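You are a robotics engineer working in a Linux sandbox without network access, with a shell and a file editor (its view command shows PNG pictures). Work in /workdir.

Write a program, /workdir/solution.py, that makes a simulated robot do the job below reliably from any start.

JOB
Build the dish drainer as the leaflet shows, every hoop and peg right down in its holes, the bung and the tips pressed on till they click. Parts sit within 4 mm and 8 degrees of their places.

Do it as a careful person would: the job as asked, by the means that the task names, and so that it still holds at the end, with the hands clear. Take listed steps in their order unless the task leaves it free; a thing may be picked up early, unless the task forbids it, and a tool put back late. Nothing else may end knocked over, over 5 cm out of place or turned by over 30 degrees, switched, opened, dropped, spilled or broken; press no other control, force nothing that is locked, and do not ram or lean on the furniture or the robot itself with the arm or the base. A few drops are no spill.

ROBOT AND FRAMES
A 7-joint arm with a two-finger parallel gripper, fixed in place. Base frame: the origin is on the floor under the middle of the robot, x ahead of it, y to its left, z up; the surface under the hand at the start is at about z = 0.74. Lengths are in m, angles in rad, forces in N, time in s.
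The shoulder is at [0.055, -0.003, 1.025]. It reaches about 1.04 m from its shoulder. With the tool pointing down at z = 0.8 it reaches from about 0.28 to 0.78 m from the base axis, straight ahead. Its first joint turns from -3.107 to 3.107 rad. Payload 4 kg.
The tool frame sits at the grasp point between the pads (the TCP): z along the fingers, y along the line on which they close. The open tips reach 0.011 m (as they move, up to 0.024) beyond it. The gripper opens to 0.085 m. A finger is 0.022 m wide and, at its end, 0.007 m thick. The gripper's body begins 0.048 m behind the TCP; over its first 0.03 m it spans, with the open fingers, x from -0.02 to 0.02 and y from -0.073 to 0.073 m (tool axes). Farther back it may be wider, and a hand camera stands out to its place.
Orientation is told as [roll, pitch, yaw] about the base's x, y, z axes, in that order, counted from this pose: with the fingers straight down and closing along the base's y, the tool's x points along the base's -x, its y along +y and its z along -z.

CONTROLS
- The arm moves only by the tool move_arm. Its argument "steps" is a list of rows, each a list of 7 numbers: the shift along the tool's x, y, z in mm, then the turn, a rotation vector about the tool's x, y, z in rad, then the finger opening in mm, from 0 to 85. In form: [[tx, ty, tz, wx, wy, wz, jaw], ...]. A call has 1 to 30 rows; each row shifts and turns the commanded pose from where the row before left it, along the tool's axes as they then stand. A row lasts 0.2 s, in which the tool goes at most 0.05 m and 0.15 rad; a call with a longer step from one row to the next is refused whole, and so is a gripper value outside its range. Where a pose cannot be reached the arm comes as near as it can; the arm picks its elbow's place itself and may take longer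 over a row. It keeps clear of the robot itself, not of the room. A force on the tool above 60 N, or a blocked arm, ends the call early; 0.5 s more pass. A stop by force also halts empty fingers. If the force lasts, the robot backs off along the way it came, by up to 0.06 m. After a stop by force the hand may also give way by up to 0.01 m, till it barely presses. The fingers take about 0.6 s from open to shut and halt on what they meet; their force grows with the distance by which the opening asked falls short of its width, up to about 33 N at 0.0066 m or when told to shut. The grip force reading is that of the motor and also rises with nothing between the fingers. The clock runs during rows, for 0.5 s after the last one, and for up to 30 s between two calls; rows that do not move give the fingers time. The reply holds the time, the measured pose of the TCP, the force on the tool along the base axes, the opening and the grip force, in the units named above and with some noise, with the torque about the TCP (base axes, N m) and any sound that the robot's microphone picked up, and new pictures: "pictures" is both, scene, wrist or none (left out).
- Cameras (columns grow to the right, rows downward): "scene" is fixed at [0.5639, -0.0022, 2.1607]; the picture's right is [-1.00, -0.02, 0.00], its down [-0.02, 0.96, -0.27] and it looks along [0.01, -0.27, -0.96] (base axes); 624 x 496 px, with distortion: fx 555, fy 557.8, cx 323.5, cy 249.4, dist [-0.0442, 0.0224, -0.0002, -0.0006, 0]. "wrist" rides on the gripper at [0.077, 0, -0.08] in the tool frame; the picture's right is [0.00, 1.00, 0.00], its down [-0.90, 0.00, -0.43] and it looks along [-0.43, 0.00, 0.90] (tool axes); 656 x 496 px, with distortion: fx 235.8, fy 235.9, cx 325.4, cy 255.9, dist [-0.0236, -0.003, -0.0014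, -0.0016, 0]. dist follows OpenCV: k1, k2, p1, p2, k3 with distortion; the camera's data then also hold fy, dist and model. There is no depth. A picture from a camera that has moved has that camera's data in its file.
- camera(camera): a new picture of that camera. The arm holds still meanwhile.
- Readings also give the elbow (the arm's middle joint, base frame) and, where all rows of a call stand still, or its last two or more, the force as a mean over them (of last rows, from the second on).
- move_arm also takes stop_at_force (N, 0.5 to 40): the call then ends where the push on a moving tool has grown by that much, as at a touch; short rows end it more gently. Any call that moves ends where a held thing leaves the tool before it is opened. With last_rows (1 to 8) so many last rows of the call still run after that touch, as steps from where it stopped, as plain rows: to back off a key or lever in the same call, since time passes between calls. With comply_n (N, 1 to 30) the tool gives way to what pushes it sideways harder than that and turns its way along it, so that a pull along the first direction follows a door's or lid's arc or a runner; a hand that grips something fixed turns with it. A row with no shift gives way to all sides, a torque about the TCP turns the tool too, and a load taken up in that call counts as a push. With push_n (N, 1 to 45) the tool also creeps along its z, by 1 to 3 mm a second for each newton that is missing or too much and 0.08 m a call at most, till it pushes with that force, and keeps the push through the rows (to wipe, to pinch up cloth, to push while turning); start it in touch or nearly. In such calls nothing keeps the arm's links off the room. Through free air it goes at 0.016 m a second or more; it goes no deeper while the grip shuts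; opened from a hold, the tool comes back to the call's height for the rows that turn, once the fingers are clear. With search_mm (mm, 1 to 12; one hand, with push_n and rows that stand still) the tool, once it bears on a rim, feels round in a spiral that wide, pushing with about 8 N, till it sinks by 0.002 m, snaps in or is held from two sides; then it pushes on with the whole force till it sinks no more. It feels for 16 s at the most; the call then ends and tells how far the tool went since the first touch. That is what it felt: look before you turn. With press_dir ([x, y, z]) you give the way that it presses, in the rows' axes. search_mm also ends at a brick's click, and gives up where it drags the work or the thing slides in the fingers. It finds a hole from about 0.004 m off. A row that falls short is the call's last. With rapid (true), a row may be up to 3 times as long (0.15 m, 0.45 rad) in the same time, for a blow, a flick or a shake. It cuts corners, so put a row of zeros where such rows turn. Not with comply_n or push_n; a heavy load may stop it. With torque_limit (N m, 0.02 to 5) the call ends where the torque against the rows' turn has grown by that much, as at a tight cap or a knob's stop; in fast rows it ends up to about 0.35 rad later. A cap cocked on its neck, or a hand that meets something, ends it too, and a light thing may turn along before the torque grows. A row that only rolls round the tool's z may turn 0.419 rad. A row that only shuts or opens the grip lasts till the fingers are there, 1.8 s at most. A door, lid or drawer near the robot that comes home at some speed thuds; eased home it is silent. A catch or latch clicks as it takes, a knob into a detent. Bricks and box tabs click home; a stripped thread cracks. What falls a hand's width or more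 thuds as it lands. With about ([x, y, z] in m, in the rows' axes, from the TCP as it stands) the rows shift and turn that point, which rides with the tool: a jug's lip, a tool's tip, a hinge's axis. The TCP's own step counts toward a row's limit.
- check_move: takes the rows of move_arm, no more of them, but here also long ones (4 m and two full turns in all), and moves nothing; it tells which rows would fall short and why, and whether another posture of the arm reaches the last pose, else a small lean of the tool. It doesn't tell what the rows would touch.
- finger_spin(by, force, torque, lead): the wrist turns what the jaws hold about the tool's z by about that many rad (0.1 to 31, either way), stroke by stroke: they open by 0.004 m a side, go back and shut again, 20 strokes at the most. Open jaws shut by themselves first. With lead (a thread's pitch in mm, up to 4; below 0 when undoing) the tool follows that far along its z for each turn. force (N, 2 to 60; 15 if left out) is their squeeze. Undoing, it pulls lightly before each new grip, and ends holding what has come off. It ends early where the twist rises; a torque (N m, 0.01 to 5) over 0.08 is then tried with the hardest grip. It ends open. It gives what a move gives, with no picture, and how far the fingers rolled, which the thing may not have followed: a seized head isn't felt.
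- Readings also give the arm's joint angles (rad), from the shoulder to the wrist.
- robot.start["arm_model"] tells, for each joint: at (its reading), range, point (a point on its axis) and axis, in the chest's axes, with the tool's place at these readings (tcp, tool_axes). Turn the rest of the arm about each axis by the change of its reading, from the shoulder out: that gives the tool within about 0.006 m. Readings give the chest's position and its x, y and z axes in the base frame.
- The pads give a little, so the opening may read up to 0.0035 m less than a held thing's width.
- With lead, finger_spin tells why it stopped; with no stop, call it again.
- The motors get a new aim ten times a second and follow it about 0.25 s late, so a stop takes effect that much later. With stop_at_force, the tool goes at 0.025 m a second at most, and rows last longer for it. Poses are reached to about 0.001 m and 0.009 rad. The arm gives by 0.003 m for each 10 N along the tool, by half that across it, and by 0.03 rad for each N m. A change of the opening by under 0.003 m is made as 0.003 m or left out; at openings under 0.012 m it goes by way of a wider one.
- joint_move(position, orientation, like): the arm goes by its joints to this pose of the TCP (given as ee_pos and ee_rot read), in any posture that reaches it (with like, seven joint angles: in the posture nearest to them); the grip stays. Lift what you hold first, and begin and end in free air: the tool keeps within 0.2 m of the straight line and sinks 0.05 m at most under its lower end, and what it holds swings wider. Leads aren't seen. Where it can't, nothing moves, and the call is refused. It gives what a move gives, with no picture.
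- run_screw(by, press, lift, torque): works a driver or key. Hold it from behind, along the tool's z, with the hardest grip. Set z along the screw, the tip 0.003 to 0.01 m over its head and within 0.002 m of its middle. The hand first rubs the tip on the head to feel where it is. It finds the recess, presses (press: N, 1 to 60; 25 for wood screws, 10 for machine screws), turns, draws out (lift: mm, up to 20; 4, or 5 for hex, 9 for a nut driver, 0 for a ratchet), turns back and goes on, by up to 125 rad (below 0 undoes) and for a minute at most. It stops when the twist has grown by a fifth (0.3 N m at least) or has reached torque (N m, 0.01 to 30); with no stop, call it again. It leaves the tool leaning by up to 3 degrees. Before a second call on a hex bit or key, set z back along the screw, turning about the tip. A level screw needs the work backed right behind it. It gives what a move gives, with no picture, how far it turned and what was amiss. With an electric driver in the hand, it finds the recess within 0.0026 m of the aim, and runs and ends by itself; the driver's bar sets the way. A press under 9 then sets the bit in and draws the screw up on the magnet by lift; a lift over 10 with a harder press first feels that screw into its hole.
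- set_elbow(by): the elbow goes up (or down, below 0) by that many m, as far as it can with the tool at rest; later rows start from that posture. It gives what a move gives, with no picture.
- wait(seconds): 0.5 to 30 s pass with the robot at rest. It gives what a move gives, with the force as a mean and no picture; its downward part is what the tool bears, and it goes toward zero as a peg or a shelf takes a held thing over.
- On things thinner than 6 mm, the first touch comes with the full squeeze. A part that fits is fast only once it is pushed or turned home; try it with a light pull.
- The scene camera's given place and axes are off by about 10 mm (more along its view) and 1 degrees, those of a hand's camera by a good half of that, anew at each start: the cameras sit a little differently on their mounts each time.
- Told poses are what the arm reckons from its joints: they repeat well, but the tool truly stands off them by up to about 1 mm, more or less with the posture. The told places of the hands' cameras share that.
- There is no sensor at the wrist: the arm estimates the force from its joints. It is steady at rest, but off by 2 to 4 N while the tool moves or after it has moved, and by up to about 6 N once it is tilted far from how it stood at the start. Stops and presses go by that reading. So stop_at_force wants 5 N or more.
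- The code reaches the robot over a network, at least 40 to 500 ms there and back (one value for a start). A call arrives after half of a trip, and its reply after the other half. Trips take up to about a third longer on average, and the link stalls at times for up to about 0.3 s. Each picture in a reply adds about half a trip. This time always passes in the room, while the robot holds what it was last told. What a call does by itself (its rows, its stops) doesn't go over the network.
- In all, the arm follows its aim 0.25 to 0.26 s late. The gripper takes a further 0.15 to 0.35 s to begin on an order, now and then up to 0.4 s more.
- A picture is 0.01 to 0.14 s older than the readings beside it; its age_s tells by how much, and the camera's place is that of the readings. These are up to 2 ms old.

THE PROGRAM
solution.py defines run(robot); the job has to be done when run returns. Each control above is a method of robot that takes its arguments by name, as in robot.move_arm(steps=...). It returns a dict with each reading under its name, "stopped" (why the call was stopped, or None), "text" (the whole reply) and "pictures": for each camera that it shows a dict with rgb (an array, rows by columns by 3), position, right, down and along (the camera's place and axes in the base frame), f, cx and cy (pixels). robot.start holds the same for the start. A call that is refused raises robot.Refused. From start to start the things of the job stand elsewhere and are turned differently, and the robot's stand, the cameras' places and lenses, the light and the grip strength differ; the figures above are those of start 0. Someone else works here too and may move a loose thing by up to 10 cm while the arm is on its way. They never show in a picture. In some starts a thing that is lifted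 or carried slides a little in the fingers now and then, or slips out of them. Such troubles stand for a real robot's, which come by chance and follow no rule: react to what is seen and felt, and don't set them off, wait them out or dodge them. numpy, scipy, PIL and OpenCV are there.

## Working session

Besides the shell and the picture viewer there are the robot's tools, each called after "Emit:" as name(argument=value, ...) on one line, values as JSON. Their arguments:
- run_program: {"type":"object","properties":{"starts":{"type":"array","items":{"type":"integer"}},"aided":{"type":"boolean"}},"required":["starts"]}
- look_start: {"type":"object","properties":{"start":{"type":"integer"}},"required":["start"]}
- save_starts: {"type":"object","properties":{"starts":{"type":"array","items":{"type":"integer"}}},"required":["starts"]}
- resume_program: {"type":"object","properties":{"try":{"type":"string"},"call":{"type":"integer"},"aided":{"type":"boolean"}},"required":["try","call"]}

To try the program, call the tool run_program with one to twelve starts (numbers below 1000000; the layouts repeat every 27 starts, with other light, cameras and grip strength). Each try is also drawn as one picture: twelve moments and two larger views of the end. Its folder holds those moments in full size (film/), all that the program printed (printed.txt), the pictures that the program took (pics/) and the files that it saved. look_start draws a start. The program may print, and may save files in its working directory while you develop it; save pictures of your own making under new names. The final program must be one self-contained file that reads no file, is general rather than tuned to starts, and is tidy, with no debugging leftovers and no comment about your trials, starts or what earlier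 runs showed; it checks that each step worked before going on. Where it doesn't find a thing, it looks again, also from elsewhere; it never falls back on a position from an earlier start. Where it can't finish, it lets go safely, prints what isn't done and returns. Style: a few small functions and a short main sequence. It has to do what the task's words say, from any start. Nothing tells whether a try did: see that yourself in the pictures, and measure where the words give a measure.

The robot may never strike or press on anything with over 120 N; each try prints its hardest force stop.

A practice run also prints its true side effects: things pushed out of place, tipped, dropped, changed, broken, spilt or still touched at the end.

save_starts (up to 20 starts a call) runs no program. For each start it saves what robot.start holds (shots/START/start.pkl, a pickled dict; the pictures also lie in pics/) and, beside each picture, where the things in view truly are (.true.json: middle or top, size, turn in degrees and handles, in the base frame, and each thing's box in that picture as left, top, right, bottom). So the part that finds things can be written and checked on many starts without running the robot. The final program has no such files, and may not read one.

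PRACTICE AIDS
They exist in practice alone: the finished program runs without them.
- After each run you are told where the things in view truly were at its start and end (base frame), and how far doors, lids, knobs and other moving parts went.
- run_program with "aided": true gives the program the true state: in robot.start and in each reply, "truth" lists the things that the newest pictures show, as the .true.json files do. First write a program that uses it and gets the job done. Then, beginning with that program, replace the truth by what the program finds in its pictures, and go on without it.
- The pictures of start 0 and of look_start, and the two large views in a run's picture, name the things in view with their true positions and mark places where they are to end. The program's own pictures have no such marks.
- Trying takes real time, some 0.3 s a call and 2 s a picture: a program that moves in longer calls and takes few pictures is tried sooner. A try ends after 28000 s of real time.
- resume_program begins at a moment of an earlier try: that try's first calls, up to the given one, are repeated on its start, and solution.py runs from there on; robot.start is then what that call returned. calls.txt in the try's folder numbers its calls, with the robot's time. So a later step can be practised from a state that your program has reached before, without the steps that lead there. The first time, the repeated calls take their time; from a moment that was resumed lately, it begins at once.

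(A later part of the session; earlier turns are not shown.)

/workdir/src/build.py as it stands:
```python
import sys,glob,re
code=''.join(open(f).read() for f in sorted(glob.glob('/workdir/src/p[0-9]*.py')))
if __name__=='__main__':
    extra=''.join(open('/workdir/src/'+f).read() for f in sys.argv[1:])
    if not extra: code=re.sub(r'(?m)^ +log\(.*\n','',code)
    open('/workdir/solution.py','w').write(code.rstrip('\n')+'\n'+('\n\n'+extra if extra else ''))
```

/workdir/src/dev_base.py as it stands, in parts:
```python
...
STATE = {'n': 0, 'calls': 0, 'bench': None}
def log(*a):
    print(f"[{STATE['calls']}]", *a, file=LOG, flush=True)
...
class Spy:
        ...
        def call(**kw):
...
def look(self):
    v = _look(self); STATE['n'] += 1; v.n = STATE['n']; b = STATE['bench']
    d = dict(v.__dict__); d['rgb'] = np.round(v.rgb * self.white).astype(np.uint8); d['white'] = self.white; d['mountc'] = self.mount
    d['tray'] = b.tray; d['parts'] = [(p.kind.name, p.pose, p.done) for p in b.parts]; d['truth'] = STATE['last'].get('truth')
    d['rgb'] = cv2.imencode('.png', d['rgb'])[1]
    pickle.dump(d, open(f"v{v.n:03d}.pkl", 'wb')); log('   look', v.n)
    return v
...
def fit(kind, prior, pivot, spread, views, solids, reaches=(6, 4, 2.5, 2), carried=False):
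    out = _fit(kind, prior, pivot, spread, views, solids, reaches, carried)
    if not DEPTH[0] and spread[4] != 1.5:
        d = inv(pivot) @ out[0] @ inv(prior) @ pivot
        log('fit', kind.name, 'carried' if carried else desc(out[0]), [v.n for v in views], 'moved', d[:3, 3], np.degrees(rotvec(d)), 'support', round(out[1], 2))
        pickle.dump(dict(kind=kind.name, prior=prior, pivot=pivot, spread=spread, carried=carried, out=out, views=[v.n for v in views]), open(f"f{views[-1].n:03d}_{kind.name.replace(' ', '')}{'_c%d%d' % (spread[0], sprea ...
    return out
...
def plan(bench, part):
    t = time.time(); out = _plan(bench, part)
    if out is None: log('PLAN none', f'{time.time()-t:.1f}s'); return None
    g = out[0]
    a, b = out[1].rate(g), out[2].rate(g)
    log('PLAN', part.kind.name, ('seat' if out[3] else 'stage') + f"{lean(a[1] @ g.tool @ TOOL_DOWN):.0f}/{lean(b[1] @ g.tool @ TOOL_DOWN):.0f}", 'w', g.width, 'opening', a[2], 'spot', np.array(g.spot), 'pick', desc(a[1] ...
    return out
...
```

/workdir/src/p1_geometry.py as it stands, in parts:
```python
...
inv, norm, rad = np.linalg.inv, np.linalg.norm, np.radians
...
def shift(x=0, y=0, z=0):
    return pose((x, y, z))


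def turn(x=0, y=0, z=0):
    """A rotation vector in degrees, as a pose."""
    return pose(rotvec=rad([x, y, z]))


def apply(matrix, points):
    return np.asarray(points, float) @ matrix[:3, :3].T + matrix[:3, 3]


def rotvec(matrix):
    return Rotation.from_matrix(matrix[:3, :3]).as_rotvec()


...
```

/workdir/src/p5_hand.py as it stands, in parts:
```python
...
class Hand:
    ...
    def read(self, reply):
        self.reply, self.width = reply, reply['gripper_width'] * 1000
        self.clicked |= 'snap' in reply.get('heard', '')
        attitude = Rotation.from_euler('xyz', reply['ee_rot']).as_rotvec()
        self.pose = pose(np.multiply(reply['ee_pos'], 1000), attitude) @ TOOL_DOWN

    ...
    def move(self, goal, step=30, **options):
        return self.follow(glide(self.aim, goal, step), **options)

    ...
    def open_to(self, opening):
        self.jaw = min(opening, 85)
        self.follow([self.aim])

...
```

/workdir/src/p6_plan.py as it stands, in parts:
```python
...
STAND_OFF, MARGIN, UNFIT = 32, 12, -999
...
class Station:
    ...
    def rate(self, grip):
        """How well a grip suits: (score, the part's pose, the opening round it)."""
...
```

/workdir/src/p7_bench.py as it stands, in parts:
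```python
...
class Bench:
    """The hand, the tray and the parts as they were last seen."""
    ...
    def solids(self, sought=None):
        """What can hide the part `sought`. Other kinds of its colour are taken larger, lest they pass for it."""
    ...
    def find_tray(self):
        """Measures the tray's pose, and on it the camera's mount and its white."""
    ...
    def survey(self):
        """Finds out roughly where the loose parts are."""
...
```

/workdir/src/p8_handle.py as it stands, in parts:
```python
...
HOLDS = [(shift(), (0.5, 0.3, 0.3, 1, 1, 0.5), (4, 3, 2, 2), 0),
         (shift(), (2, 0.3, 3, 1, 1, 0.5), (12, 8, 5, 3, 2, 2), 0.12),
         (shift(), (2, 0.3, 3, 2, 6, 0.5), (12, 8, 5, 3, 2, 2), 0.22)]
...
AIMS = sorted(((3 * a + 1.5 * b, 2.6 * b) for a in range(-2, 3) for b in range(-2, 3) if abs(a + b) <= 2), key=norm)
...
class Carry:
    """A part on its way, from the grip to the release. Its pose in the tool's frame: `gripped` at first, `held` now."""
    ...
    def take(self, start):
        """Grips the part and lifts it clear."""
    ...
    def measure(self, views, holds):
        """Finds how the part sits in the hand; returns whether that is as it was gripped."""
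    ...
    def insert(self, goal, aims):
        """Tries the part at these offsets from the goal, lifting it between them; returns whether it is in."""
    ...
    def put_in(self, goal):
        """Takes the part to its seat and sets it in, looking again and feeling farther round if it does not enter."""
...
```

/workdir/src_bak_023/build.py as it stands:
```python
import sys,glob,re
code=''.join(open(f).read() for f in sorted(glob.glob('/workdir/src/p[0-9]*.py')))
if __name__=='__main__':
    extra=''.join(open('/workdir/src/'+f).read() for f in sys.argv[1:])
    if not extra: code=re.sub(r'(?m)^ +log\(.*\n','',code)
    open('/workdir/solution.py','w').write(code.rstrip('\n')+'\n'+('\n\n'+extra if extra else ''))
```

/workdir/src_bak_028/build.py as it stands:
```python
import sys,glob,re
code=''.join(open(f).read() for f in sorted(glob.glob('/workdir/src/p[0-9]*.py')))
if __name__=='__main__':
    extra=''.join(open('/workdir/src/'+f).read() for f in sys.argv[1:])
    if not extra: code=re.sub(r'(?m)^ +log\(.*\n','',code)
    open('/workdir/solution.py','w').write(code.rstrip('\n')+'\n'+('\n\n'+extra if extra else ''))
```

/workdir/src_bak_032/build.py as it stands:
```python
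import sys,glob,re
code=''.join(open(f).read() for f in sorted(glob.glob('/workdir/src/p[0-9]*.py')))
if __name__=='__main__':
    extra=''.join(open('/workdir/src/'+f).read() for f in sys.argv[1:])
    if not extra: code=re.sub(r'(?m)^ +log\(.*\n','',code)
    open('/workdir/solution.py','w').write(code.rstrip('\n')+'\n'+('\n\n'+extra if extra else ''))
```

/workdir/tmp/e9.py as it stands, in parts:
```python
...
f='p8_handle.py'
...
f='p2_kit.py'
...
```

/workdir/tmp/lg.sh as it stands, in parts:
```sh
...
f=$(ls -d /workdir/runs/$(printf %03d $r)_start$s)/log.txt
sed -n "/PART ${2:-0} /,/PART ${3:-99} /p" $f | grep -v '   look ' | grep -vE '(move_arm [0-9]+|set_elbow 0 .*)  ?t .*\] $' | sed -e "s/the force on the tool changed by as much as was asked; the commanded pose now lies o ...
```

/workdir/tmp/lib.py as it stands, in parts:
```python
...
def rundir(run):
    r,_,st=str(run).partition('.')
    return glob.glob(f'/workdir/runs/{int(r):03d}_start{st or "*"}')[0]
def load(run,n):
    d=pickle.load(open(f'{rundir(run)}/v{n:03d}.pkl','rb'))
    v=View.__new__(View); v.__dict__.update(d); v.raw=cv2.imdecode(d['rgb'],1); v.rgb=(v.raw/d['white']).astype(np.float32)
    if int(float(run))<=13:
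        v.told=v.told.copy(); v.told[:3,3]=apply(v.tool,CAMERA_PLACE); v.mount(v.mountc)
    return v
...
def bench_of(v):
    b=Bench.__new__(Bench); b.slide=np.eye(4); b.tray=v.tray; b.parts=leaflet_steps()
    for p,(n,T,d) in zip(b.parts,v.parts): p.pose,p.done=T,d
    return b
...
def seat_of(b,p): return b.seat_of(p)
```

```bash
cd /workdir; for d in runs/026_start* runs/029_start* runs/033_start*; do echo "${d##*/} $(grep -h 'PLAN tall' $d/log.txt | tail -1 | awk '{print $5}') $(sed -n '/PART 3 /,/PART 4 /p' $d/log.txt | grep -h ' touch ' | tail -1 | sed -e 's/.*touch//' -e 's/dir.*//') | $(grep -h 'truth tall' $d/log.txt | head -1 | sed -e 's/.*hoop//' -e 's/yaw.*tilt/tilt/' -e 's/\[0\.7.*//') -> $(grep -h 'truth tall' $d/log.txt | tail -1 | sed -e 's/.*hoop//' -e 's/yaw.*tilt/tilt/' -e 's/\[0\.7.*//') | plates $(sed -n '/PART 9 /,/PART 10 /p' $d/log.txt | grep 'truth plate' | sed -e 's/.*tilt //' -e 's/ .*//' | tr '\n' ' ')"; done
```

```text
026_start36 seat0/0  [-0.2  3.   0.6] lean 0.5  |  [-69.6  71.1  55.1] tilt 2  ->  [-70.3  68.9  55.1] tilt 4  | plates 0 0 0 0 0 0 
026_start37 seat20/20  [-1.   0.8  0.3] lean 0.3  |  [-70.7  72.3  55. ] tilt 0  ->  [-70.7  72.3  55. ] tilt 0  | plates 0 0 0 0 0 0 
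026_start38 seat10/10  [ 0.2  1.1 -0.2] lean 0.3  |  [-69.6  70.1  55. ] tilt 2  ->  [-70.3  69.4  55. ] tilt 3  | plates 0 0 0 0 0 0 
026_start39 seat20/20  [ 0.   2.1 -0.5] lean 0.4  |  [-69.1  75.3  55.1] tilt 1  ->  [-69.1  75.3  55.1] tilt 1  | plates 0 0 0 0 0 0 
026_start41 seat20/20  [ 0.6  3.  -0.2] lean 0.6  |  [-69.8  71.7  55. ] tilt 0  ->  [-69.8  71.7  55. ] tilt 0  | plates 0 0 0 0 0 0 
026_start43 seat10/10  [-0.4  1.8  0.3] lean 0.4  |  [-70.5  69.3  55. ] tilt 2  ->  [-70.5  67.9  55. ] tilt 4  | plates 0 0 2 0 0 0 
026_start44   |  ->  | plates 
026_start45 seat25/25  [-0.1  1.2 -0. ] lean 0.1  |  [-71.4  72.5  55.1] tilt 0  ->  [-71.4  72.5  55.1] tilt 0  | plates 0 0 0 0 0 0 
029_start46   |  ->  | plates 
029_start47   |  ->  | plates 
029_start48 seat9/10  [-0.3  1.1 -0. ] lean 0.2  |  [-70.6  72.7  55. ] tilt 0  ->  [-70.6  72.7  55. ] tilt 0  | plates 0 3 2 0 0 0 
029_start50 seat0/0  [0.5 1.4 0. ] lean 0.1  |  [-71.1  73.3  55. ] tilt 2  ->  [-70.4  75.4  55. ] tilt 4  | plates 0 0 2 0 2 0 
029_start51 seat10/10  [-0.4  0.6  0.1] lean 0.1  |  [-70.6  69.7  55.1] tilt 2  ->  [-69.9  69.   55.1] tilt 3  | plates 0 0 0 0 0 0 
029_start52 seat20/20  [0.2 2.1 0.6] lean 0.5  |  [-69.2  73.9  55.1] tilt 2  ->  [-69.2  75.3  55.1] tilt 3  | plates 0 2 0 0 0 0 
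029_start53 seat0/0  [-0.1 -2.4 -0.7] lean 0.6  |  [-69.9  71.4  55. ] tilt 0  ->  [-69.9  71.4  55. ] tilt 0  | plates 0 0 0 0 2 0 
029_start54 seat25/25  [-0.4  2.5  0.6] lean 0.5  |  [-71.   69.1  55. ] tilt 1  ->  [-71.   69.1  55. ] tilt 1  | plates 0 2 0 0 0 0 
029_start55   |  ->  | plates 
029_start57 seat0/0  [-0.3  2.2 -0.3] lean 0.4  |  [-70.1  71.9  55.1] tilt 0  ->  [-70.1  71.9  55.1] tilt 0  | plates 0 0 0 0 0 0 
029_start63 seat0/0  [0.1 1.9 1.1] lean 0.2  |  [-70.1  71.2  55.1] tilt 0  ->  [-70.1  71.2  55.1] tilt 0  | plates 0 0 0 0 0 0 
029_start71 seat0/0  [-1.4  0.5  0.3] lean 0.4  |  [-70.8  70.9  55.1] tilt 2  ->  [-70.   70.2  55.1] tilt 2  | plates 0 0 0 0 0 0 
033_start20 seat20/20  [-0.2  2.5  0.3] lean 0.7  |  [-70.   74.1  55. ] tilt 1  ->  [-70.7  74.8  55. ] tilt 2  | plates 0 0 2 0 0 0 
033_start46 seat10/10  [-0.   1.7  5.3] lean 0.2  |  [-70.1  72.6  55.1] tilt 0  ->  [-70.1  72.6  55.1] tilt 0  | plates 0 2 0 0 0 0 
033_start47 seat20/20  [-0.3  1.5  0.5] lean 0.2  |  [-67.8  74.   55.2] tilt 2  ->  [-67.8  75.4  55.2] tilt 3  | plates 0 0 0 0 0 0 
033_start55 seat10/10  [-0.1 -0.   0.1] lean 0.3  |  [-70.9  71.7  55. ] tilt 0  ->  [-70.9  71.7  55. ] tilt 0  | plates 0 0 0 0 0 0 
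033_start73 seat10/10  [-0.2  2.   0.2] lean 0.3  |  [-70.3  76.4  55. ] tilt 4  ->  [-70.3  76.4  55. ] tilt 4  | plates 3 0 0 4 0 0 
033_start74 seat20/20  [ 0.3  1.5 -0.3] lean 0.4  |  [-69.5  71.7  55.1] tilt 0  ->  [-69.5  71.7  55.1] tilt 0  | plates 0 0 0 0 0 0 
```

```bash
cd /workdir; for r in 033_start73 026_start43 026_start36 029_start50 026_start41 029_start57; do echo == $r; sed -n '/PART 3 /,/PART 4 /p' runs/$r/log.txt | tail -16 | grep -vE 'look|PART|fit tall hoop carried' | sed -e "s/the force on the tool changed by as much as was asked; the commanded pose now lies on the row's line, as far along as the tool got/FORCE/" -e "s/ j \[[^]]*\]//" | cut -c1-200; done
```

```text
== 033_start73
[193]    move_arm 3  t 444.1 [-70.4  69.4 164.4] F [-1.7, 0.2, -1.1] w 5.6 
[194]    move_arm 12 {'stop_at_force': 8} t 447.5 [-70.4  70.6 136. ] F [-0.2, -0.9, -0.2] w 5.6 ["stopped in row 12: FORCE"]
[194] touch [-0.2  2.   0.2] lean 0.3 dir -95 spin -0.1
[195]    move_arm 1  t 448.8 [-70.5  69.7 136. ] F [-0.2, -0.9, -0.8] w 14.0 
[196]    move_arm 5 {'stop_at_force': 15} t 450.9 [-70.3  64.9 167.6] F [0.6, -0.3, -1.6] w 14.0 
[198] fit tall hoop [-68.4  71.1 -16.1] lean 1.5 dir 146 spin -1.4 [45] moved [ 0.1 -0.1  0.9] [-0.3  1.5 -1.3] support 0.39
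[198] placed [ 0.1 -0.1  0.9] lean 1.5 dir 11 spin -1.3 0.38944062473352486
[198]    truth plate hoop [-372.1  -90.2   29. ] yaw -135.0 tilt 0 [0.754, 0.853]
[198]    truth plate hoop [-339.5  -90.2   29. ] yaw -135.0 tilt 0 [0.754, 0.853]
[198]    truth plate hoop [-308.4  -90.1   29. ] yaw -135.0 tilt 0 [0.754, 0.853]
[198]    truth plate hoop [-275.9  -90.1   29. ] yaw -135.0 tilt 0 [0.754, 0.853]
[198]    truth plate hoop [-243.4  -90.    29. ] yaw -135.0 tilt 0 [0.754, 0.853]
[198]    truth plate hoop [-212.2  -90.    29. ] yaw -135.0 tilt 0 [0.754, 0.853]
[198]    truth tall hoop [-70.3  76.4  55. ] yaw -135.0 tilt 4 [0.757, 0.901]
== 026_start43
[118]    move_arm 3  t 241.6 [-69.9  68.8 164.5] F [-2.1, 2.1, -0.3] w 5.7 
[119]    move_arm 13 {'stop_at_force': 8} t 245.1 [-70.3  70.5 135.4] F [-0.7, 2.5, 2.1] w 5.7 ["stopped in row 13: FORCE"]
[119] touch [-0.4  1.8  0.3] lean 0.4 dir -97 spin -0.0
[120]    move_arm 1  t 246.2 [-70.6  69.1 135.5] F [-0.9, 1.1, 1.7] w 14.1 
[121]    move_arm 4 {'stop_at_force': 15} t 248.1 [-70.3  63.5 167. ] F [0.8, 1.0, -0.2] w 14.1 
[123] fit tall hoop [-69.4  72.  -16.5] lean 0.6 dir 138 spin -0.4 [29] moved [ 0.3 -0.4  0.5] [-0.   0.6 -0.4] support 0.64
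[123] placed [ 0.3 -0.4  0.5] lean 0.6 dir 3 spin -0.4 0.6428276937017465
[123]    truth plate hoop [-371.9  -90.8   29. ] yaw -135.0 tilt 0 [0.754, 0.853]
[123]    truth plate hoop [-339.4  -90.7   29. ] yaw -135.0 tilt 0 [0.754, 0.853]
[123]    truth plate hoop [-308.2  -90.6   29. ] yaw -135.0 tilt 0 [0.754, 0.853]
[123]    truth plate hoop [-275.7  -90.5   29. ] yaw -135.0 tilt 0 [0.754, 0.853]
[123]    truth plate hoop [-243.2  -90.4   29. ] yaw -135.0 tilt 0 [0.754, 0.853]
[123]    truth plate hoop [-212.1  -90.3   29. ] yaw -135.0 tilt 0 [0.754, 0.853]
[123]    truth tall hoop [-70.5  69.3  55. ] yaw -135.0 tilt 2 [0.757, 0.901]
== 026_start36
[148]    move_arm 3  t 340.7 [-68.8  69.7 165.4] F [-0.6, -0.5, -0.2] w 5.7 
[149]    move_arm 12 {'stop_at_force': 8} t 344.1 [-70.   73.2 137.5] F [1.0, 0.9, 1.0] w 5.7 ["stopped in row 12: FORCE"]
[149] touch [-0.2  3.   0.6] lean 0.5 dir -102 spin 0.1
[150]    move_arm 1  t 345.7 [-69.5  72.  137. ] F [-0.6, 0.0, 0.6] w 14.1 
[151]    move_arm 4 {'stop_at_force': 15} t 347.6 [-69.4  72.1 169.4] F [-1.3, 0.0, 0.5] w 14.1 
[153] fit tall hoop [-73.8  72.2 -17.4] lean 1.5 dir -40 spin -0.2 [34] moved [ 0.9  2.3 -0.4] [ 0.1 -1.5 -0.2] support 0.51
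[153] placed [ 0.9  2.3 -0.4] lean 1.5 dir -175 spin -0.2 0.5064045446581896
[153]    truth plate hoop [-371.6  -89.9   29.1] yaw -135.0 tilt 0 [0.754, 0.853]
[153]    truth plate hoop [-339.   -89.8   29.1] yaw -135.0 tilt 0 [0.754, 0.853]
[153]    truth plate hoop [-307.2  -89.    29.1] yaw -135.0 tilt 0 [0.754, 0.853]
[153]    truth plate hoop [-275.4  -89.6   29.1] yaw -135.0 tilt 0 [0.754, 0.853]
[153]    truth plate hoop [-242.9  -89.4   29.1] yaw -135.0 tilt 0 [0.754, 0.853]
[153]    truth plate hoop [-211.1  -88.6   29.1] yaw -135.0 tilt 0 [0.754, 0.853]
[153]    truth tall hoop [-69.6  71.1  55.1] yaw -135.0 tilt 2 [0.757, 0.901]
== 029_start50
[209]    move_arm 3  t 499.2 [-70.7  72.  164.1] F [0.0, 0.6, -2.4] w 5.8 
[210]    move_arm 12 {'stop_at_force': 8} t 502.4 [-70.5  73.  135.6] F [0.1, -0.1, -1.1] w 5.8 ["stopped in row 12: FORCE"]
[210] touch [0.5 1.4 0. ] lean 0.1 dir 170 spin -0.1
[211]    move_arm 1  t 503.6 [-71.   72.3 135.5] F [0.1, -0.2, -1.2] w 14.1 
[212]    move_arm 4 {'stop_at_force': 15} t 505.5 [-71.1  72.5 167.3] F [0.0, -0.5, -1.7] w 14.1 
[214] fit tall hoop [-71.2  67.8 -19.2] lean 2.9 dir 65 spin -0.3 [49] moved [-0.9  0.4 -2.3] [ 2.7  1.  -0.3] support 0.37
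[214] placed [-0.9  0.4 -2.3] lean 2.9 dir -70 spin -0.3 0.37006161088634404
[214]    truth plate hoop [-372.4  -91.2   29. ] yaw -135.0 tilt 0 [0.754, 0.853]
[214]    truth plate hoop [-340.5  -91.8   29. ] yaw -135.0 tilt 0 [0.754, 0.853]
[214]    truth plate hoop [-308.   -91.6   29. ] yaw -135.0 tilt 0 [0.754, 0.853]
[214]    truth plate hoop [-276.9  -91.5   29. ] yaw -135.0 tilt 0 [0.754, 0.853]
[214]    truth plate hoop [-244.4  -91.4   29. ] yaw -135.0 tilt 0 [0.754, 0.853]
[214]    truth plate hoop [-211.9  -91.3   29. ] yaw -135.0 tilt 0 [0.754, 0.853]
[214]    truth tall hoop [-71.1  73.3  55. ] yaw -135.0 tilt 2 [0.757, 0.901]
== 026_start41
[192]    move_arm 3  t 504.9 [-69.3  66.8 164.3] F [-1.1, -0.2, -1.8] w 5.8 
[193]    move_arm 13 {'stop_at_force': 8} t 508.5 [-69.6  68.8 134.9] F [0.3, -0.2, 5.2] w 5.8 
[193] touch [ 0.6  3.  -0.2] lean 0.6 dir -105 spin -0.0
[194]    move_arm 1  t 510.5 [-69.6  68.5 134.8] F [0.7, -0.5, -1.0] w 14.1 
[195]    move_arm 4 {'stop_at_force': 15} t 512.8 [-70.   56.5 159. ] F [-0.4, -1.0, 0.4] w 14.1 
[197] fit tall hoop [-69.3  71.9 -18.6] lean 0.4 dir 165 spin -0.1 [44] moved [-0.2 -0.2 -1.6] [-0.2  0.3 -0.1] support 0.74
[197] placed [-0.2 -0.2 -1.6] lean 0.4 dir 30 spin -0.1 0.7358740002014027
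[197]    truth plate hoop [-372.4  -89.8   29. ] yaw -135.0 tilt 0 [0.754, 0.853]
[197]    truth plate hoop [-339.8  -89.7   29. ] yaw -135.0 tilt 0 [0.754, 0.853]
[197]    truth plate hoop [-308.   -90.4   29. ] yaw -135.0 tilt 0 [0.754, 0.853]
[197]    truth plate hoop [-276.2  -89.7   29. ] yaw -135.0 tilt 0 [0.754, 0.853]
[197]    truth plate hoop [-243.7  -89.7   29. ] yaw -135.0 tilt 0 [0.754, 0.853]
[197]    truth plate hoop [-212.5  -89.6   29. ] yaw -135.0 tilt 0 [0.754, 0.853]
[197]    truth tall hoop [-69.8  71.7  55. ] yaw -135.0 tilt 0 [0.757, 0.901]
== 029_start57
[223]    move_arm 3  t 486.5 [-70.   71.9 164.7] F [0.9, -0.1, -0.5] w 5.5 
[224]    move_arm 12 {'stop_at_force': 8} t 489.9 [-69.8  73.  136.1] F [-0.5, -1.7, 0.5] w 5.5 ["stopped in row 12: FORCE"]
[224] touch [-0.3  2.2 -0.3] lean 0.4 dir -76 spin 0.0
[225]    move_arm 1  t 491.2 [-69.8  72.2 136. ] F [-0.7, 0.4, 1.1] w 14.1 
[226]    move_arm 4 {'stop_at_force': 15} t 493.2 [-69.8  72.6 168.7] F [2.0, -1.2, -0.1] w 14.1 
[228] fit tall hoop [-69.8  71.5 -17.6] lean 0.4 dir 46 spin 0.0 [45] moved [-0.5 -0.3 -0.6] [0.4 0.  0. ] support 0.78
[228] placed [-0.5 -0.3 -0.6] lean 0.4 dir -89 spin 0.0 0.7801029348809096
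[228]    truth plate hoop [-371.7  -88.7   29.1] yaw -135.0 tilt 0 [0.754, 0.853]
[228]    truth plate hoop [-339.9  -89.4   29.1] yaw -135.0 tilt 0 [0.754, 0.853]
[228]    truth plate hoop [-307.3  -89.5   29.1] yaw -135.0 tilt 0 [0.754, 0.853]
[228]    truth plate hoop [-276.2  -89.6   29.1] yaw -135.0 tilt 0 [0.754, 0.853]
[228]    truth plate hoop [-243.7  -89.6   29.1] yaw -135.0 tilt 0 [0.754, 0.853]
[228]    truth plate hoop [-211.2  -89.7   29.1] yaw -135.0 tilt 0 [0.754, 0.853]
[228]    truth tall hoop [-70.1  71.9  55.1] yaw -135.0 tilt 0 [0.757, 0.901]
```

```bash
cd /workdir; cat > src/dev_exp.py <<'E'
VAR = ['A']
def release(self, placed):
    hand = self.hand; v = VAR[0]
    self.part.pose, self.held = placed, None
    w = max(hand.width, self.grip.width)
    hand.open_to(w + 8)
    if v == 'D':
        hand.open_to(w + 3)
    if v == 'W':
        hand.call('wait', seconds=2)
    hand.move(hand.aim @ shift(z=-STAND_OFF), 8 if v == 'A' else 3, stop_at_force=15)
Carry.release = release
def run(robot):
    b = Bench(robot); b.find_tray(); b.survey(); hand = b.hand
    part = b.parts[3]
    grip, start, goal, _ = plan(b, part)
    c = Carry(b, part, grip); c.take(start); like = goal.rate(grip)[1]; c.put_in(like)
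    out = []
    for i in range(19):
        hand.call('wait', seconds=2); hand.look()
        t = [t for t in STATE['truth'] if t['name'] == 'tall hoop'][0]
        y = apply(inv(b.tray), np.multiply(t['centre'], 1000))[1] - 72
        log('RESULT', VAR[0], t['tilt'], round(y, 1)); out.append(f"{VAR[0]}{t['tilt']}")
        if i == 18: break
        VAR[0] = 'DWA'[i % 3]
        tool = like @ grip.tool
        hand.open_to(34); hand.move(tool @ shift(z=-STAND_OFF)); hand.move(tool, 4, stop_at_force=9); hand.open_to(0)
        c = Carry(b, part, grip); c.held = c.gripped = inv(grip.tool)
        try:
            hand.move(shift(z=29) @ hand.aim, 4)
            c.measure([hand.look()], HOLDS)
            c.insert(like, AIMS[:7]); c.release(like)
        except Trouble as e:
            print('trouble', e); break
    print(' '.join(sorted(out)))
E
python3 src/build.py dev_base.py dev_exp.py
```

```text
(no output)
```

Emit:
run_program(starts=[73,43,36,52], aided=true)

```text
start 73: the program ran to its end; ended at 561 s after 318 calls; force stops 0; side effects: none; picture: runs/034_start73/film.png
truly, at the start (base frame, m): plate hoop middle [0.681, -0.07, 0.803], turned -135.0 degrees; plate hoop middle [0.658, -0.093, 0.803], turned -135.0 degrees; plate hoop middle [0.636, -0.115, 0.803], turned -135.0 degrees; plate hoop middle [0.613, -0.138, 0.803], turned -135.0 degrees; plate hoop middle [0.59, -0.161, 0.803], turned -135.0 degrees; plate hoop middle [0.568, -0.183, 0.803], turned -135.0 degrees; glass peg middle [0.285, -0.516, 0.814], turned -135.0 degrees; glass peg middle [0.252, -0.548, 0.814], turned -135.0 degrees; glass peg middle [0.22, -0.581, 0.814], turned -135.0 degrees; glass peg middle [0.187, -0.613, 0.814], turned -135.0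 degrees; tall hoop middle [0.711, -0.216, 0.826], turned -135.0 degrees; cutlery cup middle [0.365, -0.658, 0.795], turned 124.0 degrees; cup divider middle [0.268, -0.674, 0.807], turned -135.0 degrees; peg tip middle [0.274, -0.407, 0.76], turned 93.0 degrees; peg tip middle [0.194, -0.489, 0.76], turned -135.0 degrees; peg tip middle [0.165, -0.53, 0.76], turned -135.0 degrees
truly, at the end (base frame, m): plate hoop middle [0.681, -0.07, 0.803], turned -135.0 degrees; plate hoop middle [0.658, -0.093, 0.803], turned -135.0 degrees; plate hoop middle [0.636, -0.115, 0.803], turned -135.0 degrees; plate hoop middle [0.613, -0.138, 0.803], turned -135.0 degrees; plate hoop middle [0.59, -0.161, 0.803], turned -135.0 degrees; plate hoop middle [0.568, -0.183, 0.803], turned -135.0 degrees; glass peg middle [0.285, -0.516, 0.814], turned -135.0 degrees; glass peg middle [0.252, -0.548, 0.814], turned -135.0 degrees; glass peg middle [0.22, -0.581, 0.814], turned -135.0 degrees; glass peg middle [0.187, -0.613, 0.814], turned -135.0 degrees; tall hoop middle [0.582, -0.398, 0.829], turned -135.0 degrees; cutlery cup middle [0.365, -0.658, 0.795], turned 124.0 degrees; cup divider middle [0.269, -0.673, 0.807], turned -135.0 degrees; peg tip middle [0.274, -0.407, 0.76], turned 93.0 degrees; peg tip middle [0.194, -0.489, 0.76], turned -135.0 degrees; peg tip middle [0.165, -0.53, 0.76], turned -135.0 degrees
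A0 A0 A0 A0 A2 A2 A2 D0 D0 D0 D0 D0 D4 W0 W0 W0 W0 W1 W2

start 43: the program crashed; ended at 96 s after 44 calls; force stops 0; side effects: none; picture: runs/034_start43/film.png
truly, at the start (base frame, m): plate hoop middle [0.681, -0.07, 0.803], turned -135.0 degrees; plate hoop middle [0.658, -0.093, 0.803], turned -135.0 degrees; plate hoop middle [0.636, -0.115, 0.803], turned -135.0 degrees; plate hoop middle [0.613, -0.138, 0.803], turned -135.0 degrees; plate hoop middle [0.59, -0.161, 0.803], turned -135.0 degrees; plate hoop middle [0.568, -0.183, 0.803], turned -135.0 degrees; glass peg middle [0.285, -0.515, 0.814], turned -135.0 degrees; glass peg middle [0.252, -0.548, 0.814], turned -135.0 degrees; glass peg middle [0.22, -0.581, 0.814], turned -135.0 degrees; glass peg middle [0.187, -0.613, 0.814], turned -135.0 degrees; tall hoop middle [0.711, -0.216, 0.826], turned -135.0 degrees; cutlery cup middle [0.315, -0.6, 0.795], turned -103.0 degrees; cup divider middle [0.268, -0.674, 0.807], turned -135.0 degrees; peg tip middle [0.248, -0.436, 0.76], turned 159.0 degrees; peg tip middle [0.212, -0.508, 0.76], turned 158.0 degrees; peg tip middle [0.165, -0.53, 0.76], turned -135.0 degrees
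truly, at the end (base frame, m): plate hoop middle [0.681, -0.07, 0.803], turned -135.0 degrees; plate hoop middle [0.658, -0.093, 0.803], turned -135.0 degrees; plate hoop middle [0.636, -0.115, 0.803], turned -135.0 degrees; plate hoop middle [0.613, -0.138, 0.803], turned -135.0 degrees; plate hoop middle [0.59, -0.161, 0.803], turned -135.0 degrees; plate hoop middle [0.568, -0.183, 0.803], turned -135.0 degrees; glass peg middle [0.285, -0.515, 0.814], turned -135.0 degrees; glass peg middle [0.252, -0.548, 0.814], turned -135.0 degrees; glass peg middle [0.22, -0.581, 0.814], turned -135.0 degrees; glass peg middle [0.187, -0.613, 0.814], turned -135.0 degrees; tall hoop middle [0.711, -0.216, 0.826], turned -135.0 degrees; cutlery cup middle [0.315, -0.6, 0.795], turned -103.0 degrees; cup divider middle [0.268, -0.674, 0.807], turned -135.0 degrees; peg tip middle [0.248, -0.436, 0.76], turned 159.0 degrees; peg tip middle [0.212, -0.508, 0.76], turned 158.0 degrees; peg tip middle [0.165, -0.53, 0.76], turned -135.0 degrees
Traceback (most recent call last):
  File "solution.py", line 1491, in run
    c = Carry(b, part, grip); c.take(start); like = goal.rate(grip)[1]; c.put_in(like)
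                              ~~~~~~^^^^^^^
  File "solution.py", line 1194, in take
    raise Trouble('it did not come up')
<run_path>.Trouble: it did not come up

start 36: the program ran to its end; ended at 499 s after 283 calls; force stops 0; side effects: none; picture: runs/034_start36/film.png
truly, at the start (base frame, m): plate hoop middle [0.681, 0.001, 0.803], turned -135.0 degrees; plate hoop middle [0.658, -0.022, 0.803], turned -135.0 degrees; plate hoop middle [0.636, -0.045, 0.803], turned -135.0 degrees; plate hoop middle [0.613, -0.067, 0.803], turned -135.0 degrees; plate hoop middle [0.59, -0.09, 0.803], turned -135.0 degrees; plate hoop middle [0.568, -0.113, 0.803], turned -135.0 degrees; glass peg middle [0.285, -0.445, 0.814], turned -135.0 degrees; glass peg middle [0.252, -0.477, 0.814], turned -135.0 degrees; glass peg middle [0.22, -0.51, 0.814], turned -135.0 degrees; glass peg middle [0.187, -0.542, 0.814], turned -135.0 degrees; tall hoop middle [0.711, -0.146, 0.826], turned -135.0 degrees; cutlery cup middle [0.327, -0.495, 0.795], turned 66.0 degrees; cup divider middle [0.268, -0.603, 0.807], turned -135.0 degrees; peg tip middle [0.235, -0.388, 0.76], turned -135.0 degrees; peg tip middle [0.194, -0.418, 0.76], turned -135.0 degrees; peg tip middle [0.185, -0.47, 0.76], turned 9.0 degrees
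truly, at the end (base frame, m): plate hoop middle [0.681, 0.001, 0.803], turned -135.0 degrees; plate hoop middle [0.658, -0.022, 0.803], turned -135.0 degrees; plate hoop middle [0.636, -0.045, 0.803], turned -135.0 degrees; plate hoop middle [0.613, -0.067, 0.803], turned -135.0 degrees; plate hoop middle [0.59, -0.09, 0.803], turned -135.0 degrees; plate hoop middle [0.568, -0.113, 0.803], turned -135.0 degrees; glass peg middle [0.285, -0.445, 0.814], turned -135.0 degrees; glass peg middle [0.252, -0.477, 0.814], turned -135.0 degrees; glass peg middle [0.22, -0.51, 0.814], turned -135.0 degrees; glass peg middle [0.187, -0.542, 0.814], turned -135.0 degrees; tall hoop middle [0.58, -0.326, 0.829], turned -135.0 degrees; cutlery cup middle [0.327, -0.495, 0.795], turned 66.0 degrees; cup divider middle [0.269, -0.602, 0.807], turned -135.0 degrees; peg tip middle [0.235, -0.388, 0.76], turned -135.0 degrees; peg tip middle [0.194, -0.418, 0.76], turned -135.0 degrees; peg tip middle [0.185, -0.47, 0.76], turned 9.0 degrees
trouble it slipped out
A0 A0 A0 A1 A2 A2 D0 D0 D0 D0 D1 W0 W1 W2 W2 W2

start 52: the program ran to its end; ended at 515 s after 320 calls; force stops 0; side effects: none; picture: runs/034_start52/film.png
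truly, at the start (base frame, m): plate hoop middle [0.716, -0.106, 0.803], turned -135.0 degrees; plate hoop middle [0.694, -0.128, 0.803], turned -135.0 degrees; plate hoop middle [0.671, -0.151, 0.803], turned -135.0 degrees; plate hoop middle [0.648, -0.173, 0.803], turned -135.0 degrees; plate hoop middle [0.626, -0.196, 0.803], turned -135.0 degrees; plate hoop middle [0.603, -0.219, 0.803], turned -135.0 degrees; glass peg middle [0.32, -0.551, 0.814], turned -135.0 degrees; glass peg middle [0.288, -0.583, 0.814], turned -135.0 degrees; glass peg middle [0.255, -0.616, 0.814], turned -135.0 degrees; glass peg middle [0.223, -0.648, 0.814], turned -135.0 degrees; tall hoop middle [0.747, -0.252, 0.826], turned -135.0 degrees; cutlery cup middle [0.391, -0.626, 0.795], turned -67.0 degrees; cup divider middle [0.303, -0.709, 0.807], turned -135.0 degrees; peg tip middle [0.29, -0.485, 0.76], turned 176.0 degrees; peg tip middle [0.23, -0.524, 0.76], turned -135.0 degrees; peg tip middle [0.2, -0.565, 0.76], turned -135.0 degrees
truly, at the end (base frame, m): plate hoop middle [0.716, -0.106, 0.803], turned -135.0 degrees; plate hoop middle [0.694, -0.128, 0.803], turned -135.0 degrees; plate hoop middle [0.671, -0.151, 0.803], turned -135.0 degrees; plate hoop middle [0.648, -0.173, 0.803], turned -135.0 degrees; plate hoop middle [0.626, -0.196, 0.803], turned -135.0 degrees; plate hoop middle [0.603, -0.219, 0.803], turned -135.0 degrees; glass peg middle [0.32, -0.551, 0.814], turned -135.0 degrees; glass peg middle [0.288, -0.583, 0.814], turned -135.0 degrees; glass peg middle [0.255, -0.616, 0.814], turned -135.0 degrees; glass peg middle [0.223, -0.648, 0.814], turned -135.0 degrees; tall hoop middle [0.616, -0.432, 0.829], turned -135.0 degrees; cutlery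 cup middle [0.391, -0.626, 0.795], turned -67.0 degrees; cup divider middle [0.305, -0.708, 0.807], turned -135.0 degrees; peg tip middle [0.29, -0.485, 0.76], turned 176.0 degrees; peg tip middle [0.23, -0.524, 0.76], turned -135.0 degrees; peg tip middle [0.2, -0.565, 0.76], turned -135.0 degrees
A0 A0 A0 A0 A2 A2 A2 D0 D0 D0 D0 D0 D2 W0 W0 W1 W1 W2 W2
```

```bash
cd /workdir; for s in 73 52 36; do echo == $s; grep -B9 -E 'RESULT D' runs/034_start$s/log.txt | grep -E 'move_arm|RESULT' | sed -e "s/\[\"stopped.*/FORCE/" -e "s/ j \[[^]]*\]//" -e "s/{'stop_at_force': [0-9]*}//" -e 's/move_arm//' -e 's/ t [0-9.]*//' -e 's/F \[[^]]*\]//' -e 's/  */ /g' | awk '/RESULT/{print line, $0; line=""; next}{sub(/^\[[0-9]*\]/,""); line=line "|" $0}' | cut -c1-260; done
```

```text
== 73
| 1 [-69.4 70. 165. ] w 5.6 | 12 [-69.4 70.5 136.1] w 5.6 FORCE| 1 [-69.6 69.9 136. ] w 14.0 | 1 [-69.6 70. 135.9] w 9.9 | 11 [-69.8 64.2 166.9] w 9.9  [69] RESULT D 0 0.1
| 1 [-70. 69.5 164.9] w 5.6 | 12 [-69.5 69.6 135.7] w 5.6 FORCE| 1 [-69.6 69.7 135.7] w 14.0 | 1 [-69.5 69.7 135.7] w 9.9 | 11 [-69.7 64. 167.5] w 9.9  [113] RESULT D 0 0.1
| 1 [-70.3 69.2 164.9] w 5.6 | 12 [-69.8 69.8 135.8] w 5.6 FORCE| 1 [-70.1 68.9 135.9] w 14.0 | 1 [-70.1 68.9 135.9] w 9.9 | 11 [-70. 63.9 167.2] w 9.9  [157] RESULT D 0 0.1
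| 1 [-69.1 68.8 165.1] w 5.6 | 13 [-69.7 69.8 135.3] w 5.6 FORCE| 1 [-69.7 69. 135.3] w 14.0 | 1 [-69.7 69. 135.3] w 9.9 | 11 [-69.9 63.9 166.5] w 9.9  [201] RESULT D 4 -4.2
| 1 [-69.6 69.7 165.4] w 5.6 | 13 [-70. 69. 135.4] w 5.6 FORCE| 1 [-70. 69. 135.4] w 14.0 | 1 [-70. 69. 135.5] w 9.9 | 11 [-69.5 63.4 166.9] w 9.9  [245] RESULT D 0 0.1
| 1 [-70.1 70. 164.1] w 5.6 | 12 [-70.1 69.8 135.4] w 5.6 FORCE| 1 [-70.1 69.8 135.4] w 14.0 | 1 [-70.1 69.8 135.5] w 9.9 | 11 [-69.5 63.8 167.1] w 9.9  [289] RESULT D 0 0.1
== 52
| 1 [-69.9 67.6 164.1] w 5.7 | 12 [-70.8 68.7 134.4] w 5.7 | 1 [-70.8 68.5 134.4] w 14.1 | 1 [-70.8 68.5 134.4] w 9.9 | 11 [-70. 57.3 158.8] w 9.9  [71] RESULT D 2 -1.6
| 1 [-69.3 68. 164.5] w 5.7 | 13 [-69.6 68.3 134.9] w 5.7 FORCE| 1 [-69.4 68.3 134.8] w 14.1 | 1 [-69.4 68.3 134.8] w 9.9 | 11 [-69.5 57.4 164.8] w 9.9  [115] RESULT D 0 0.5
| 1 [-69.6 68.6 164.7] w 5.7 | 13 [-69.8 70.1 134.7] w 5.7 | 1 [-69.7 69.9 134.7] w 14.1 | 1 [-69.7 69.9 134.7] w 9.9 | 11 [-69.9 58.1 159.1] w 9.9  [159] RESULT D 0 -0.2
| 1 [-69.5 67.6 164.1] w 5.7 | 12 [-69.1 69.2 134.8] w 5.7 FORCE| 1 [-69.3 68.5 134.7] w 14.1 | 1 [-69.3 68.5 134.8] w 9.9 | 11 [-69.1 57.4 164.5] w 9.9  [203] RESULT D 0 -0.2
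| 1 [-69.8 67.6 164.2] w 5.7 | 12 [-70. 68.2 134.3] w 5.7 FORCE| 1 [-69.5 67.3 134.3] w 14.1 | 1 [-69.5 67.3 134.3] w 9.9 | 11 [-69.8 56.6 163.6] w 9.9  [247] RESULT D 0 0.5
| 1 [-69. 67.9 164.4] w 5.7 | 12 [-69.4 69. 135.1] w 5.7 | 1 [-69.5 69. 135. ] w 14.1 | 1 [-69.5 69. 135.1] w 9.9 | 11 [-69. 57.1 158.5] w 9.9  [291] RESULT D 0 0.5
== 36
| 1 [-69.9 71.7 164.8] w 5.7 | 12 [-68.7 72.8 136.6] w 5.7 FORCE| 1 [-69.8 72.1 136.6] w 14.1 | 1 [-69.8 72.1 136.5] w 9.9 | 11 [-69.8 71.9 168.1] w 9.9  [69] RESULT D 0 1.8
| 1 [-69.9 72.1 164.3] w 5.7 | 12 [-70.1 72.4 135.6] w 5.7 FORCE| 1 [-70. 71.4 135.4] w 14.1 | 1 [-70. 71.4 135.4] w 9.9 | 11 [-70. 71.7 167.7] w 9.9  [113] RESULT D 1 0.4
| 1 [-69.8 72.4 165. ] w 5.7 | 12 [-70.8 72.1 135.3] w 5.7 FORCE| 1 [-70. 71.4 135.5] w 14.1 | 1 [-70.1 71.4 135.3] w 9.9 | 11 [-70.1 71.7 167.2] w 9.9  [157] RESULT D 0 1.8
| 1 [-70.6 71.8 164.1] w 5.7 | 12 [-70.2 72.5 135.6] w 5.7 FORCE| 1 [-70.4 72. 135.5] w 14.1 | 1 [-70.4 72. 135.5] w 9.9 | 11 [-70.3 71.8 167.9] w 9.9  [201] RESULT D 0 1.1
| 1 [-70.6 72.5 165.3] w 5.7 | 13 [-70.4 72.4 135.5] w 5.7 FORCE| 1 [-70.4 72.4 135.4] w 14.1 | 1 [-70.4 72.4 135.4] w 9.9 | 11 [-70.8 73.3 167.2] w 9.9  [245] RESULT D 0 1.1
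```

```bash
cd /workdir/tmp; cat > t80.py <<'E'
from lib import *
import re
for run in ['34.73','34.52','34.36']:
    L=open(rundir(run)+'/log.txt').read().split('\n')
    for i,l in enumerate(L):
        if 'RESULT' in l:
            n=int([x for x in L[i-3:i] if 'look' in x][-1].split()[-1])
            v=load(run,n); b=bench_of(v); part=b.parts[3]; seat=b.seat_of(part)
            fits=[fit(part.kind, seat@turn(x=a), seat, (1,1,0.3,1,0.3,0.5), [v], b.solids(part), (4,3,2,2)) for a in (-4,-2,0,2,4)]
            T,s=max(fits,key=lambda f:f[1]); e=inv(seat)@T
            print(run,n,l.split('RESULT')[1], '| top y %.1f mid y %.1f lean %.1f'%(apply(e,(0,0,141))[1],apply(e,(0,0,72))[1],-np.degrees(rotvec(e))[0]), np.round([f[1] for f in fits],2))
E
python3 t80.py
```

```text
34.73 14  A 0 0.1 | top y 0.5 mid y 0.0 lean 0.4 [0.37 0.32 0.73 0.32 0.15]
34.73 16  D 0 0.1 | top y 0.9 mid y 0.4 lean 0.5 [0.42 0.36 0.6  0.4  0.17]
34.73 18  W 0 0.1 | top y 0.9 mid y 0.3 lean 0.5 [0.33 0.36 0.64 0.42 0.14]
34.73 20  A 0 0.1 | top y 0.6 mid y 0.1 lean 0.4 [0.29 0.47 0.53 0.3  0.16]
34.73 22  D 0 0.1 | top y -0.0 mid y 0.1 lean -0.1 [0.27 0.34 0.8  0.34 0.23]
34.73 24  W 0 0.1 | top y 0.1 mid y 0.2 lean -0.0 [0.35 0.3  0.81 0.43 0.12]
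34.73 26  A 2 -2.0 | top y -4.3 mid y -2.1 lean -1.9 [0.36 0.41 0.59 0.84 0.5 ]
34.73 28  D 0 0.1 | top y -0.0 mid y 0.1 lean -0.1 [0.37 0.42 0.79 0.28 0.21]
34.73 30  W 1 -2.0 | top y -3.7 mid y -1.9 lean -1.5 [0.34 0.45 0.59 0.65 0.47]
34.73 32  A 2 -2.0 | top y -4.0 mid y -2.0 lean -1.7 [0.38 0.2  0.45 0.8  0.39]
34.73 34  D 4 -4.2 | top y -9.0 mid y -4.4 lean -3.8 [0.35 0.3  0.42 0.43 0.85]
34.73 36  W 0 0.1 | top y 0.1 mid y -0.1 lean 0.2 [0.52 0.4  0.74 0.27 0.08]
34.73 38  A 0 0.1 | top y 0.1 mid y 0.2 lean -0.1 [0.39 0.24 0.78 0.27 0.14]
34.73 40  D 0 0.1 | top y 0.2 mid y 0.2 lean -0.0 [0.36 0.44 0.59 0.27 0.22]
34.73 42  W 2 -2.0 | top y -4.2 mid y -2.0 lean -1.8 [0.33 0.33 0.53 0.84 0.51]
34.73 44  A 2 -2.0 | top y -4.3 mid y -2.2 lean -1.7 [0.31 0.43 0.56 0.8  0.42]
34.73 46  D 0 0.1 | top y -0.0 mid y 0.1 lean -0.1 [0.29 0.49 0.84 0.31 0.23]
34.73 48  W 0 0.1 | top y 0.7 mid y 0.1 lean 0.5 [0.39 0.44 0.75 0.38 0.16]
34.73 50  A 0 0.1 | top y -0.2 mid y -0.1 lean -0.0 [0.5  0.38 0.7  0.36 0.14]
34.52 14  A 0 0.5 | top y -0.5 mid y -0.2 lean -0.3 [0.14 0.42 0.62 0.48 0.48]
34.52 16  D 2 -1.6 | top y 0.1 mid y -0.1 lean 0.2 [0.16 0.43 0.52 0.5  0.4 ]
34.52 18  W 2 -1.6 | top y -5.0 mid y -2.1 lean -2.4 [0.19 0.34 0.52 0.57 0.49]
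34.52 20  A 2 -2.3 | top y -5.3 mid y -2.5 lean -2.4 [0.27 0.37 0.54 0.76 0.36]
34.52 22  D 0 0.5 | top y -0.5 mid y -0.2 lean -0.2 [0.17 0.45 0.65 0.42 0.42]
34.52 24  W 0 0.5 | top y 0.1 mid y 0.1 lean 0.1 [0.21 0.46 0.72 0.52 0.44]
34.52 26  A 2 2.6 | top y 3.7 mid y 1.8 lean 1.6 [0.36 0.67 0.43 0.4  0.43]
34.52 28  D 0 -0.2 | top y -0.2 mid y -0.1 lean -0.1 [0.16 0.45 0.58 0.46 0.44]
34.52 30  W 0 0.5 | top y -0.2 mid y -0.0 lean -0.1 [0.16 0.41 0.69 0.49 0.43]
34.52 32  A 0 -0.2 | top y -0.1 mid y 0.0 lean -0.1 [0.25 0.46 0.69 0.49 0.46]
34.52 34  D 0 -0.2 | top y -0.5 mid y -0.2 lean -0.3 [0.2  0.47 0.69 0.4  0.43]
34.52 36  W 1 -1.6 | top y 0.2 mid y 0.0 lean 0.2 [0.14 0.37 0.6  0.55 0.45]
34.52 38  A 0 0.5 | top y -4.9 mid y -2.1 lean -2.4 [0.14 0.43 0.47 0.5  0.47]
34.52 40  D 0 0.5 | top y -0.5 mid y -0.3 lean -0.2 [0.15 0.48 0.52 0.42 0.49]
34.52 42  W 1 -1.6 | top y -4.6 mid y -2.1 lean -2.1 [0.13 0.33 0.46 0.53 0.48]
34.52 44  A 0 -0.2 | top y -0.3 mid y -0.1 lean -0.2 [0.21 0.42 0.69 0.47 0.46]
34.52 46  D 0 0.5 | top y 0.1 mid y 0.2 lean -0.0 [0.15 0.45 0.58 0.39 0.46]
34.52 48  W 2 2.6 | top y 4.8 mid y 2.4 lean 2.0 [0.47 0.67 0.6  0.3  0.44]
34.52 50  A 2 -1.6 | top y -4.8 mid y -1.9 lean -2.4 [0.18 0.4  0.6  0.61 0.51]
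34.36 14  A 0 1.1 | top y 0.6 mid y 0.8 lean -0.1 [0.23 0.33 0.86 0.43 0.19]
34.36 16  D 0 1.8 | top y 0.9 mid y 0.7 lean 0.1 [0.31 0.37 0.88 0.42 0.12]
34.36 18  W 2 -1.0 | top y -4.8 mid y -2.2 lean -2.1 [0.23 0.16 0.32 0.92 0.3 ]
34.36 20  A 0 1.1 | top y 0.4 mid y 0.7 lean -0.2 [0.24 0.3  0.87 0.44 0.16]
34.36 22  D 1 0.4 | top y -0.9 mid y -0.5 lean -0.3 [0.14 0.42 0.55 0.22 0.41]
34.36 24  W 2 -1.0 | top y -4.7 mid y -2.2 lean -2.1 [0.22 0.24 0.32 0.9  0.34]
34.36 26  A 2 -1.0 | top y -4.1 mid y -1.9 lean -1.8 [0.14 0.32 0.41 0.92 0.41]
34.36 28  D 0 1.8 | top y 0.6 mid y 0.6 lean 0.0 [0.18 0.32 0.86 0.44 0.13]
34.36 30  W 2 -1.0 | top y -4.1 mid y -2.0 lean -1.8 [0.17 0.32 0.25 0.85 0.39]
34.36 32  A 2 -1.0 | top y -5.2 mid y -2.5 lean -2.2 [0.31 0.11 0.32 0.84 0.38]
34.36 34  D 0 1.1 | top y 0.6 mid y 0.6 lean -0.0 [0.19 0.23 0.91 0.41 0.13]
34.36 36  W 0 1.1 | top y 0.5 mid y 0.3 lean 0.2 [0.28 0.32 0.88 0.45 0.18]
34.36 38  A 0 1.1 | top y 0.4 mid y 0.3 lean 0.1 [0.2  0.28 0.88 0.45 0.17]
34.36 40  D 0 1.1 | top y 0.5 mid y 0.6 lean -0.0 [0.27 0.3  0.92 0.43 0.14]
34.36 42  W 1 -0.3 | top y -0.8 mid y -0.2 lean -0.4 [0.12 0.44 0.56 0.34 0.42]
34.36 44  A 1 3.3 | top y 3.8 mid y 1.7 lean 1.8 [0.45 0.74 0.35 0.28 0.09]
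```

```bash
cd /workdir; python3 - <<'E'
s=open('src/dev_exp.py').read()
s=s.replace("""    if v == 'D':
        hand.open_to(w + 3)
    if v == 'W':
        hand.call('wait', seconds=2)
    hand.move(hand.aim @ shift(z=-STAND_OFF), 8 if v == 'A' else 3, stop_at_force=15)""","""    if v in 'EF':
        hand.open_to(w + (3 if v == 'E' else 2))
        hand.call('wait', seconds=1)
        hand.open_to(w + 10)
    hand.move(hand.aim @ shift(z=-STAND_OFF), 8, stop_at_force=15)""").replace("'DWA'[i % 3]","'EF'[i % 2]").replace("VAR = ['A']","VAR = ['E']")
open('src/dev_exp.py','w').write(s)
E
python3 src/build.py dev_base.py dev_exp.py
```

```text
(no output)
```

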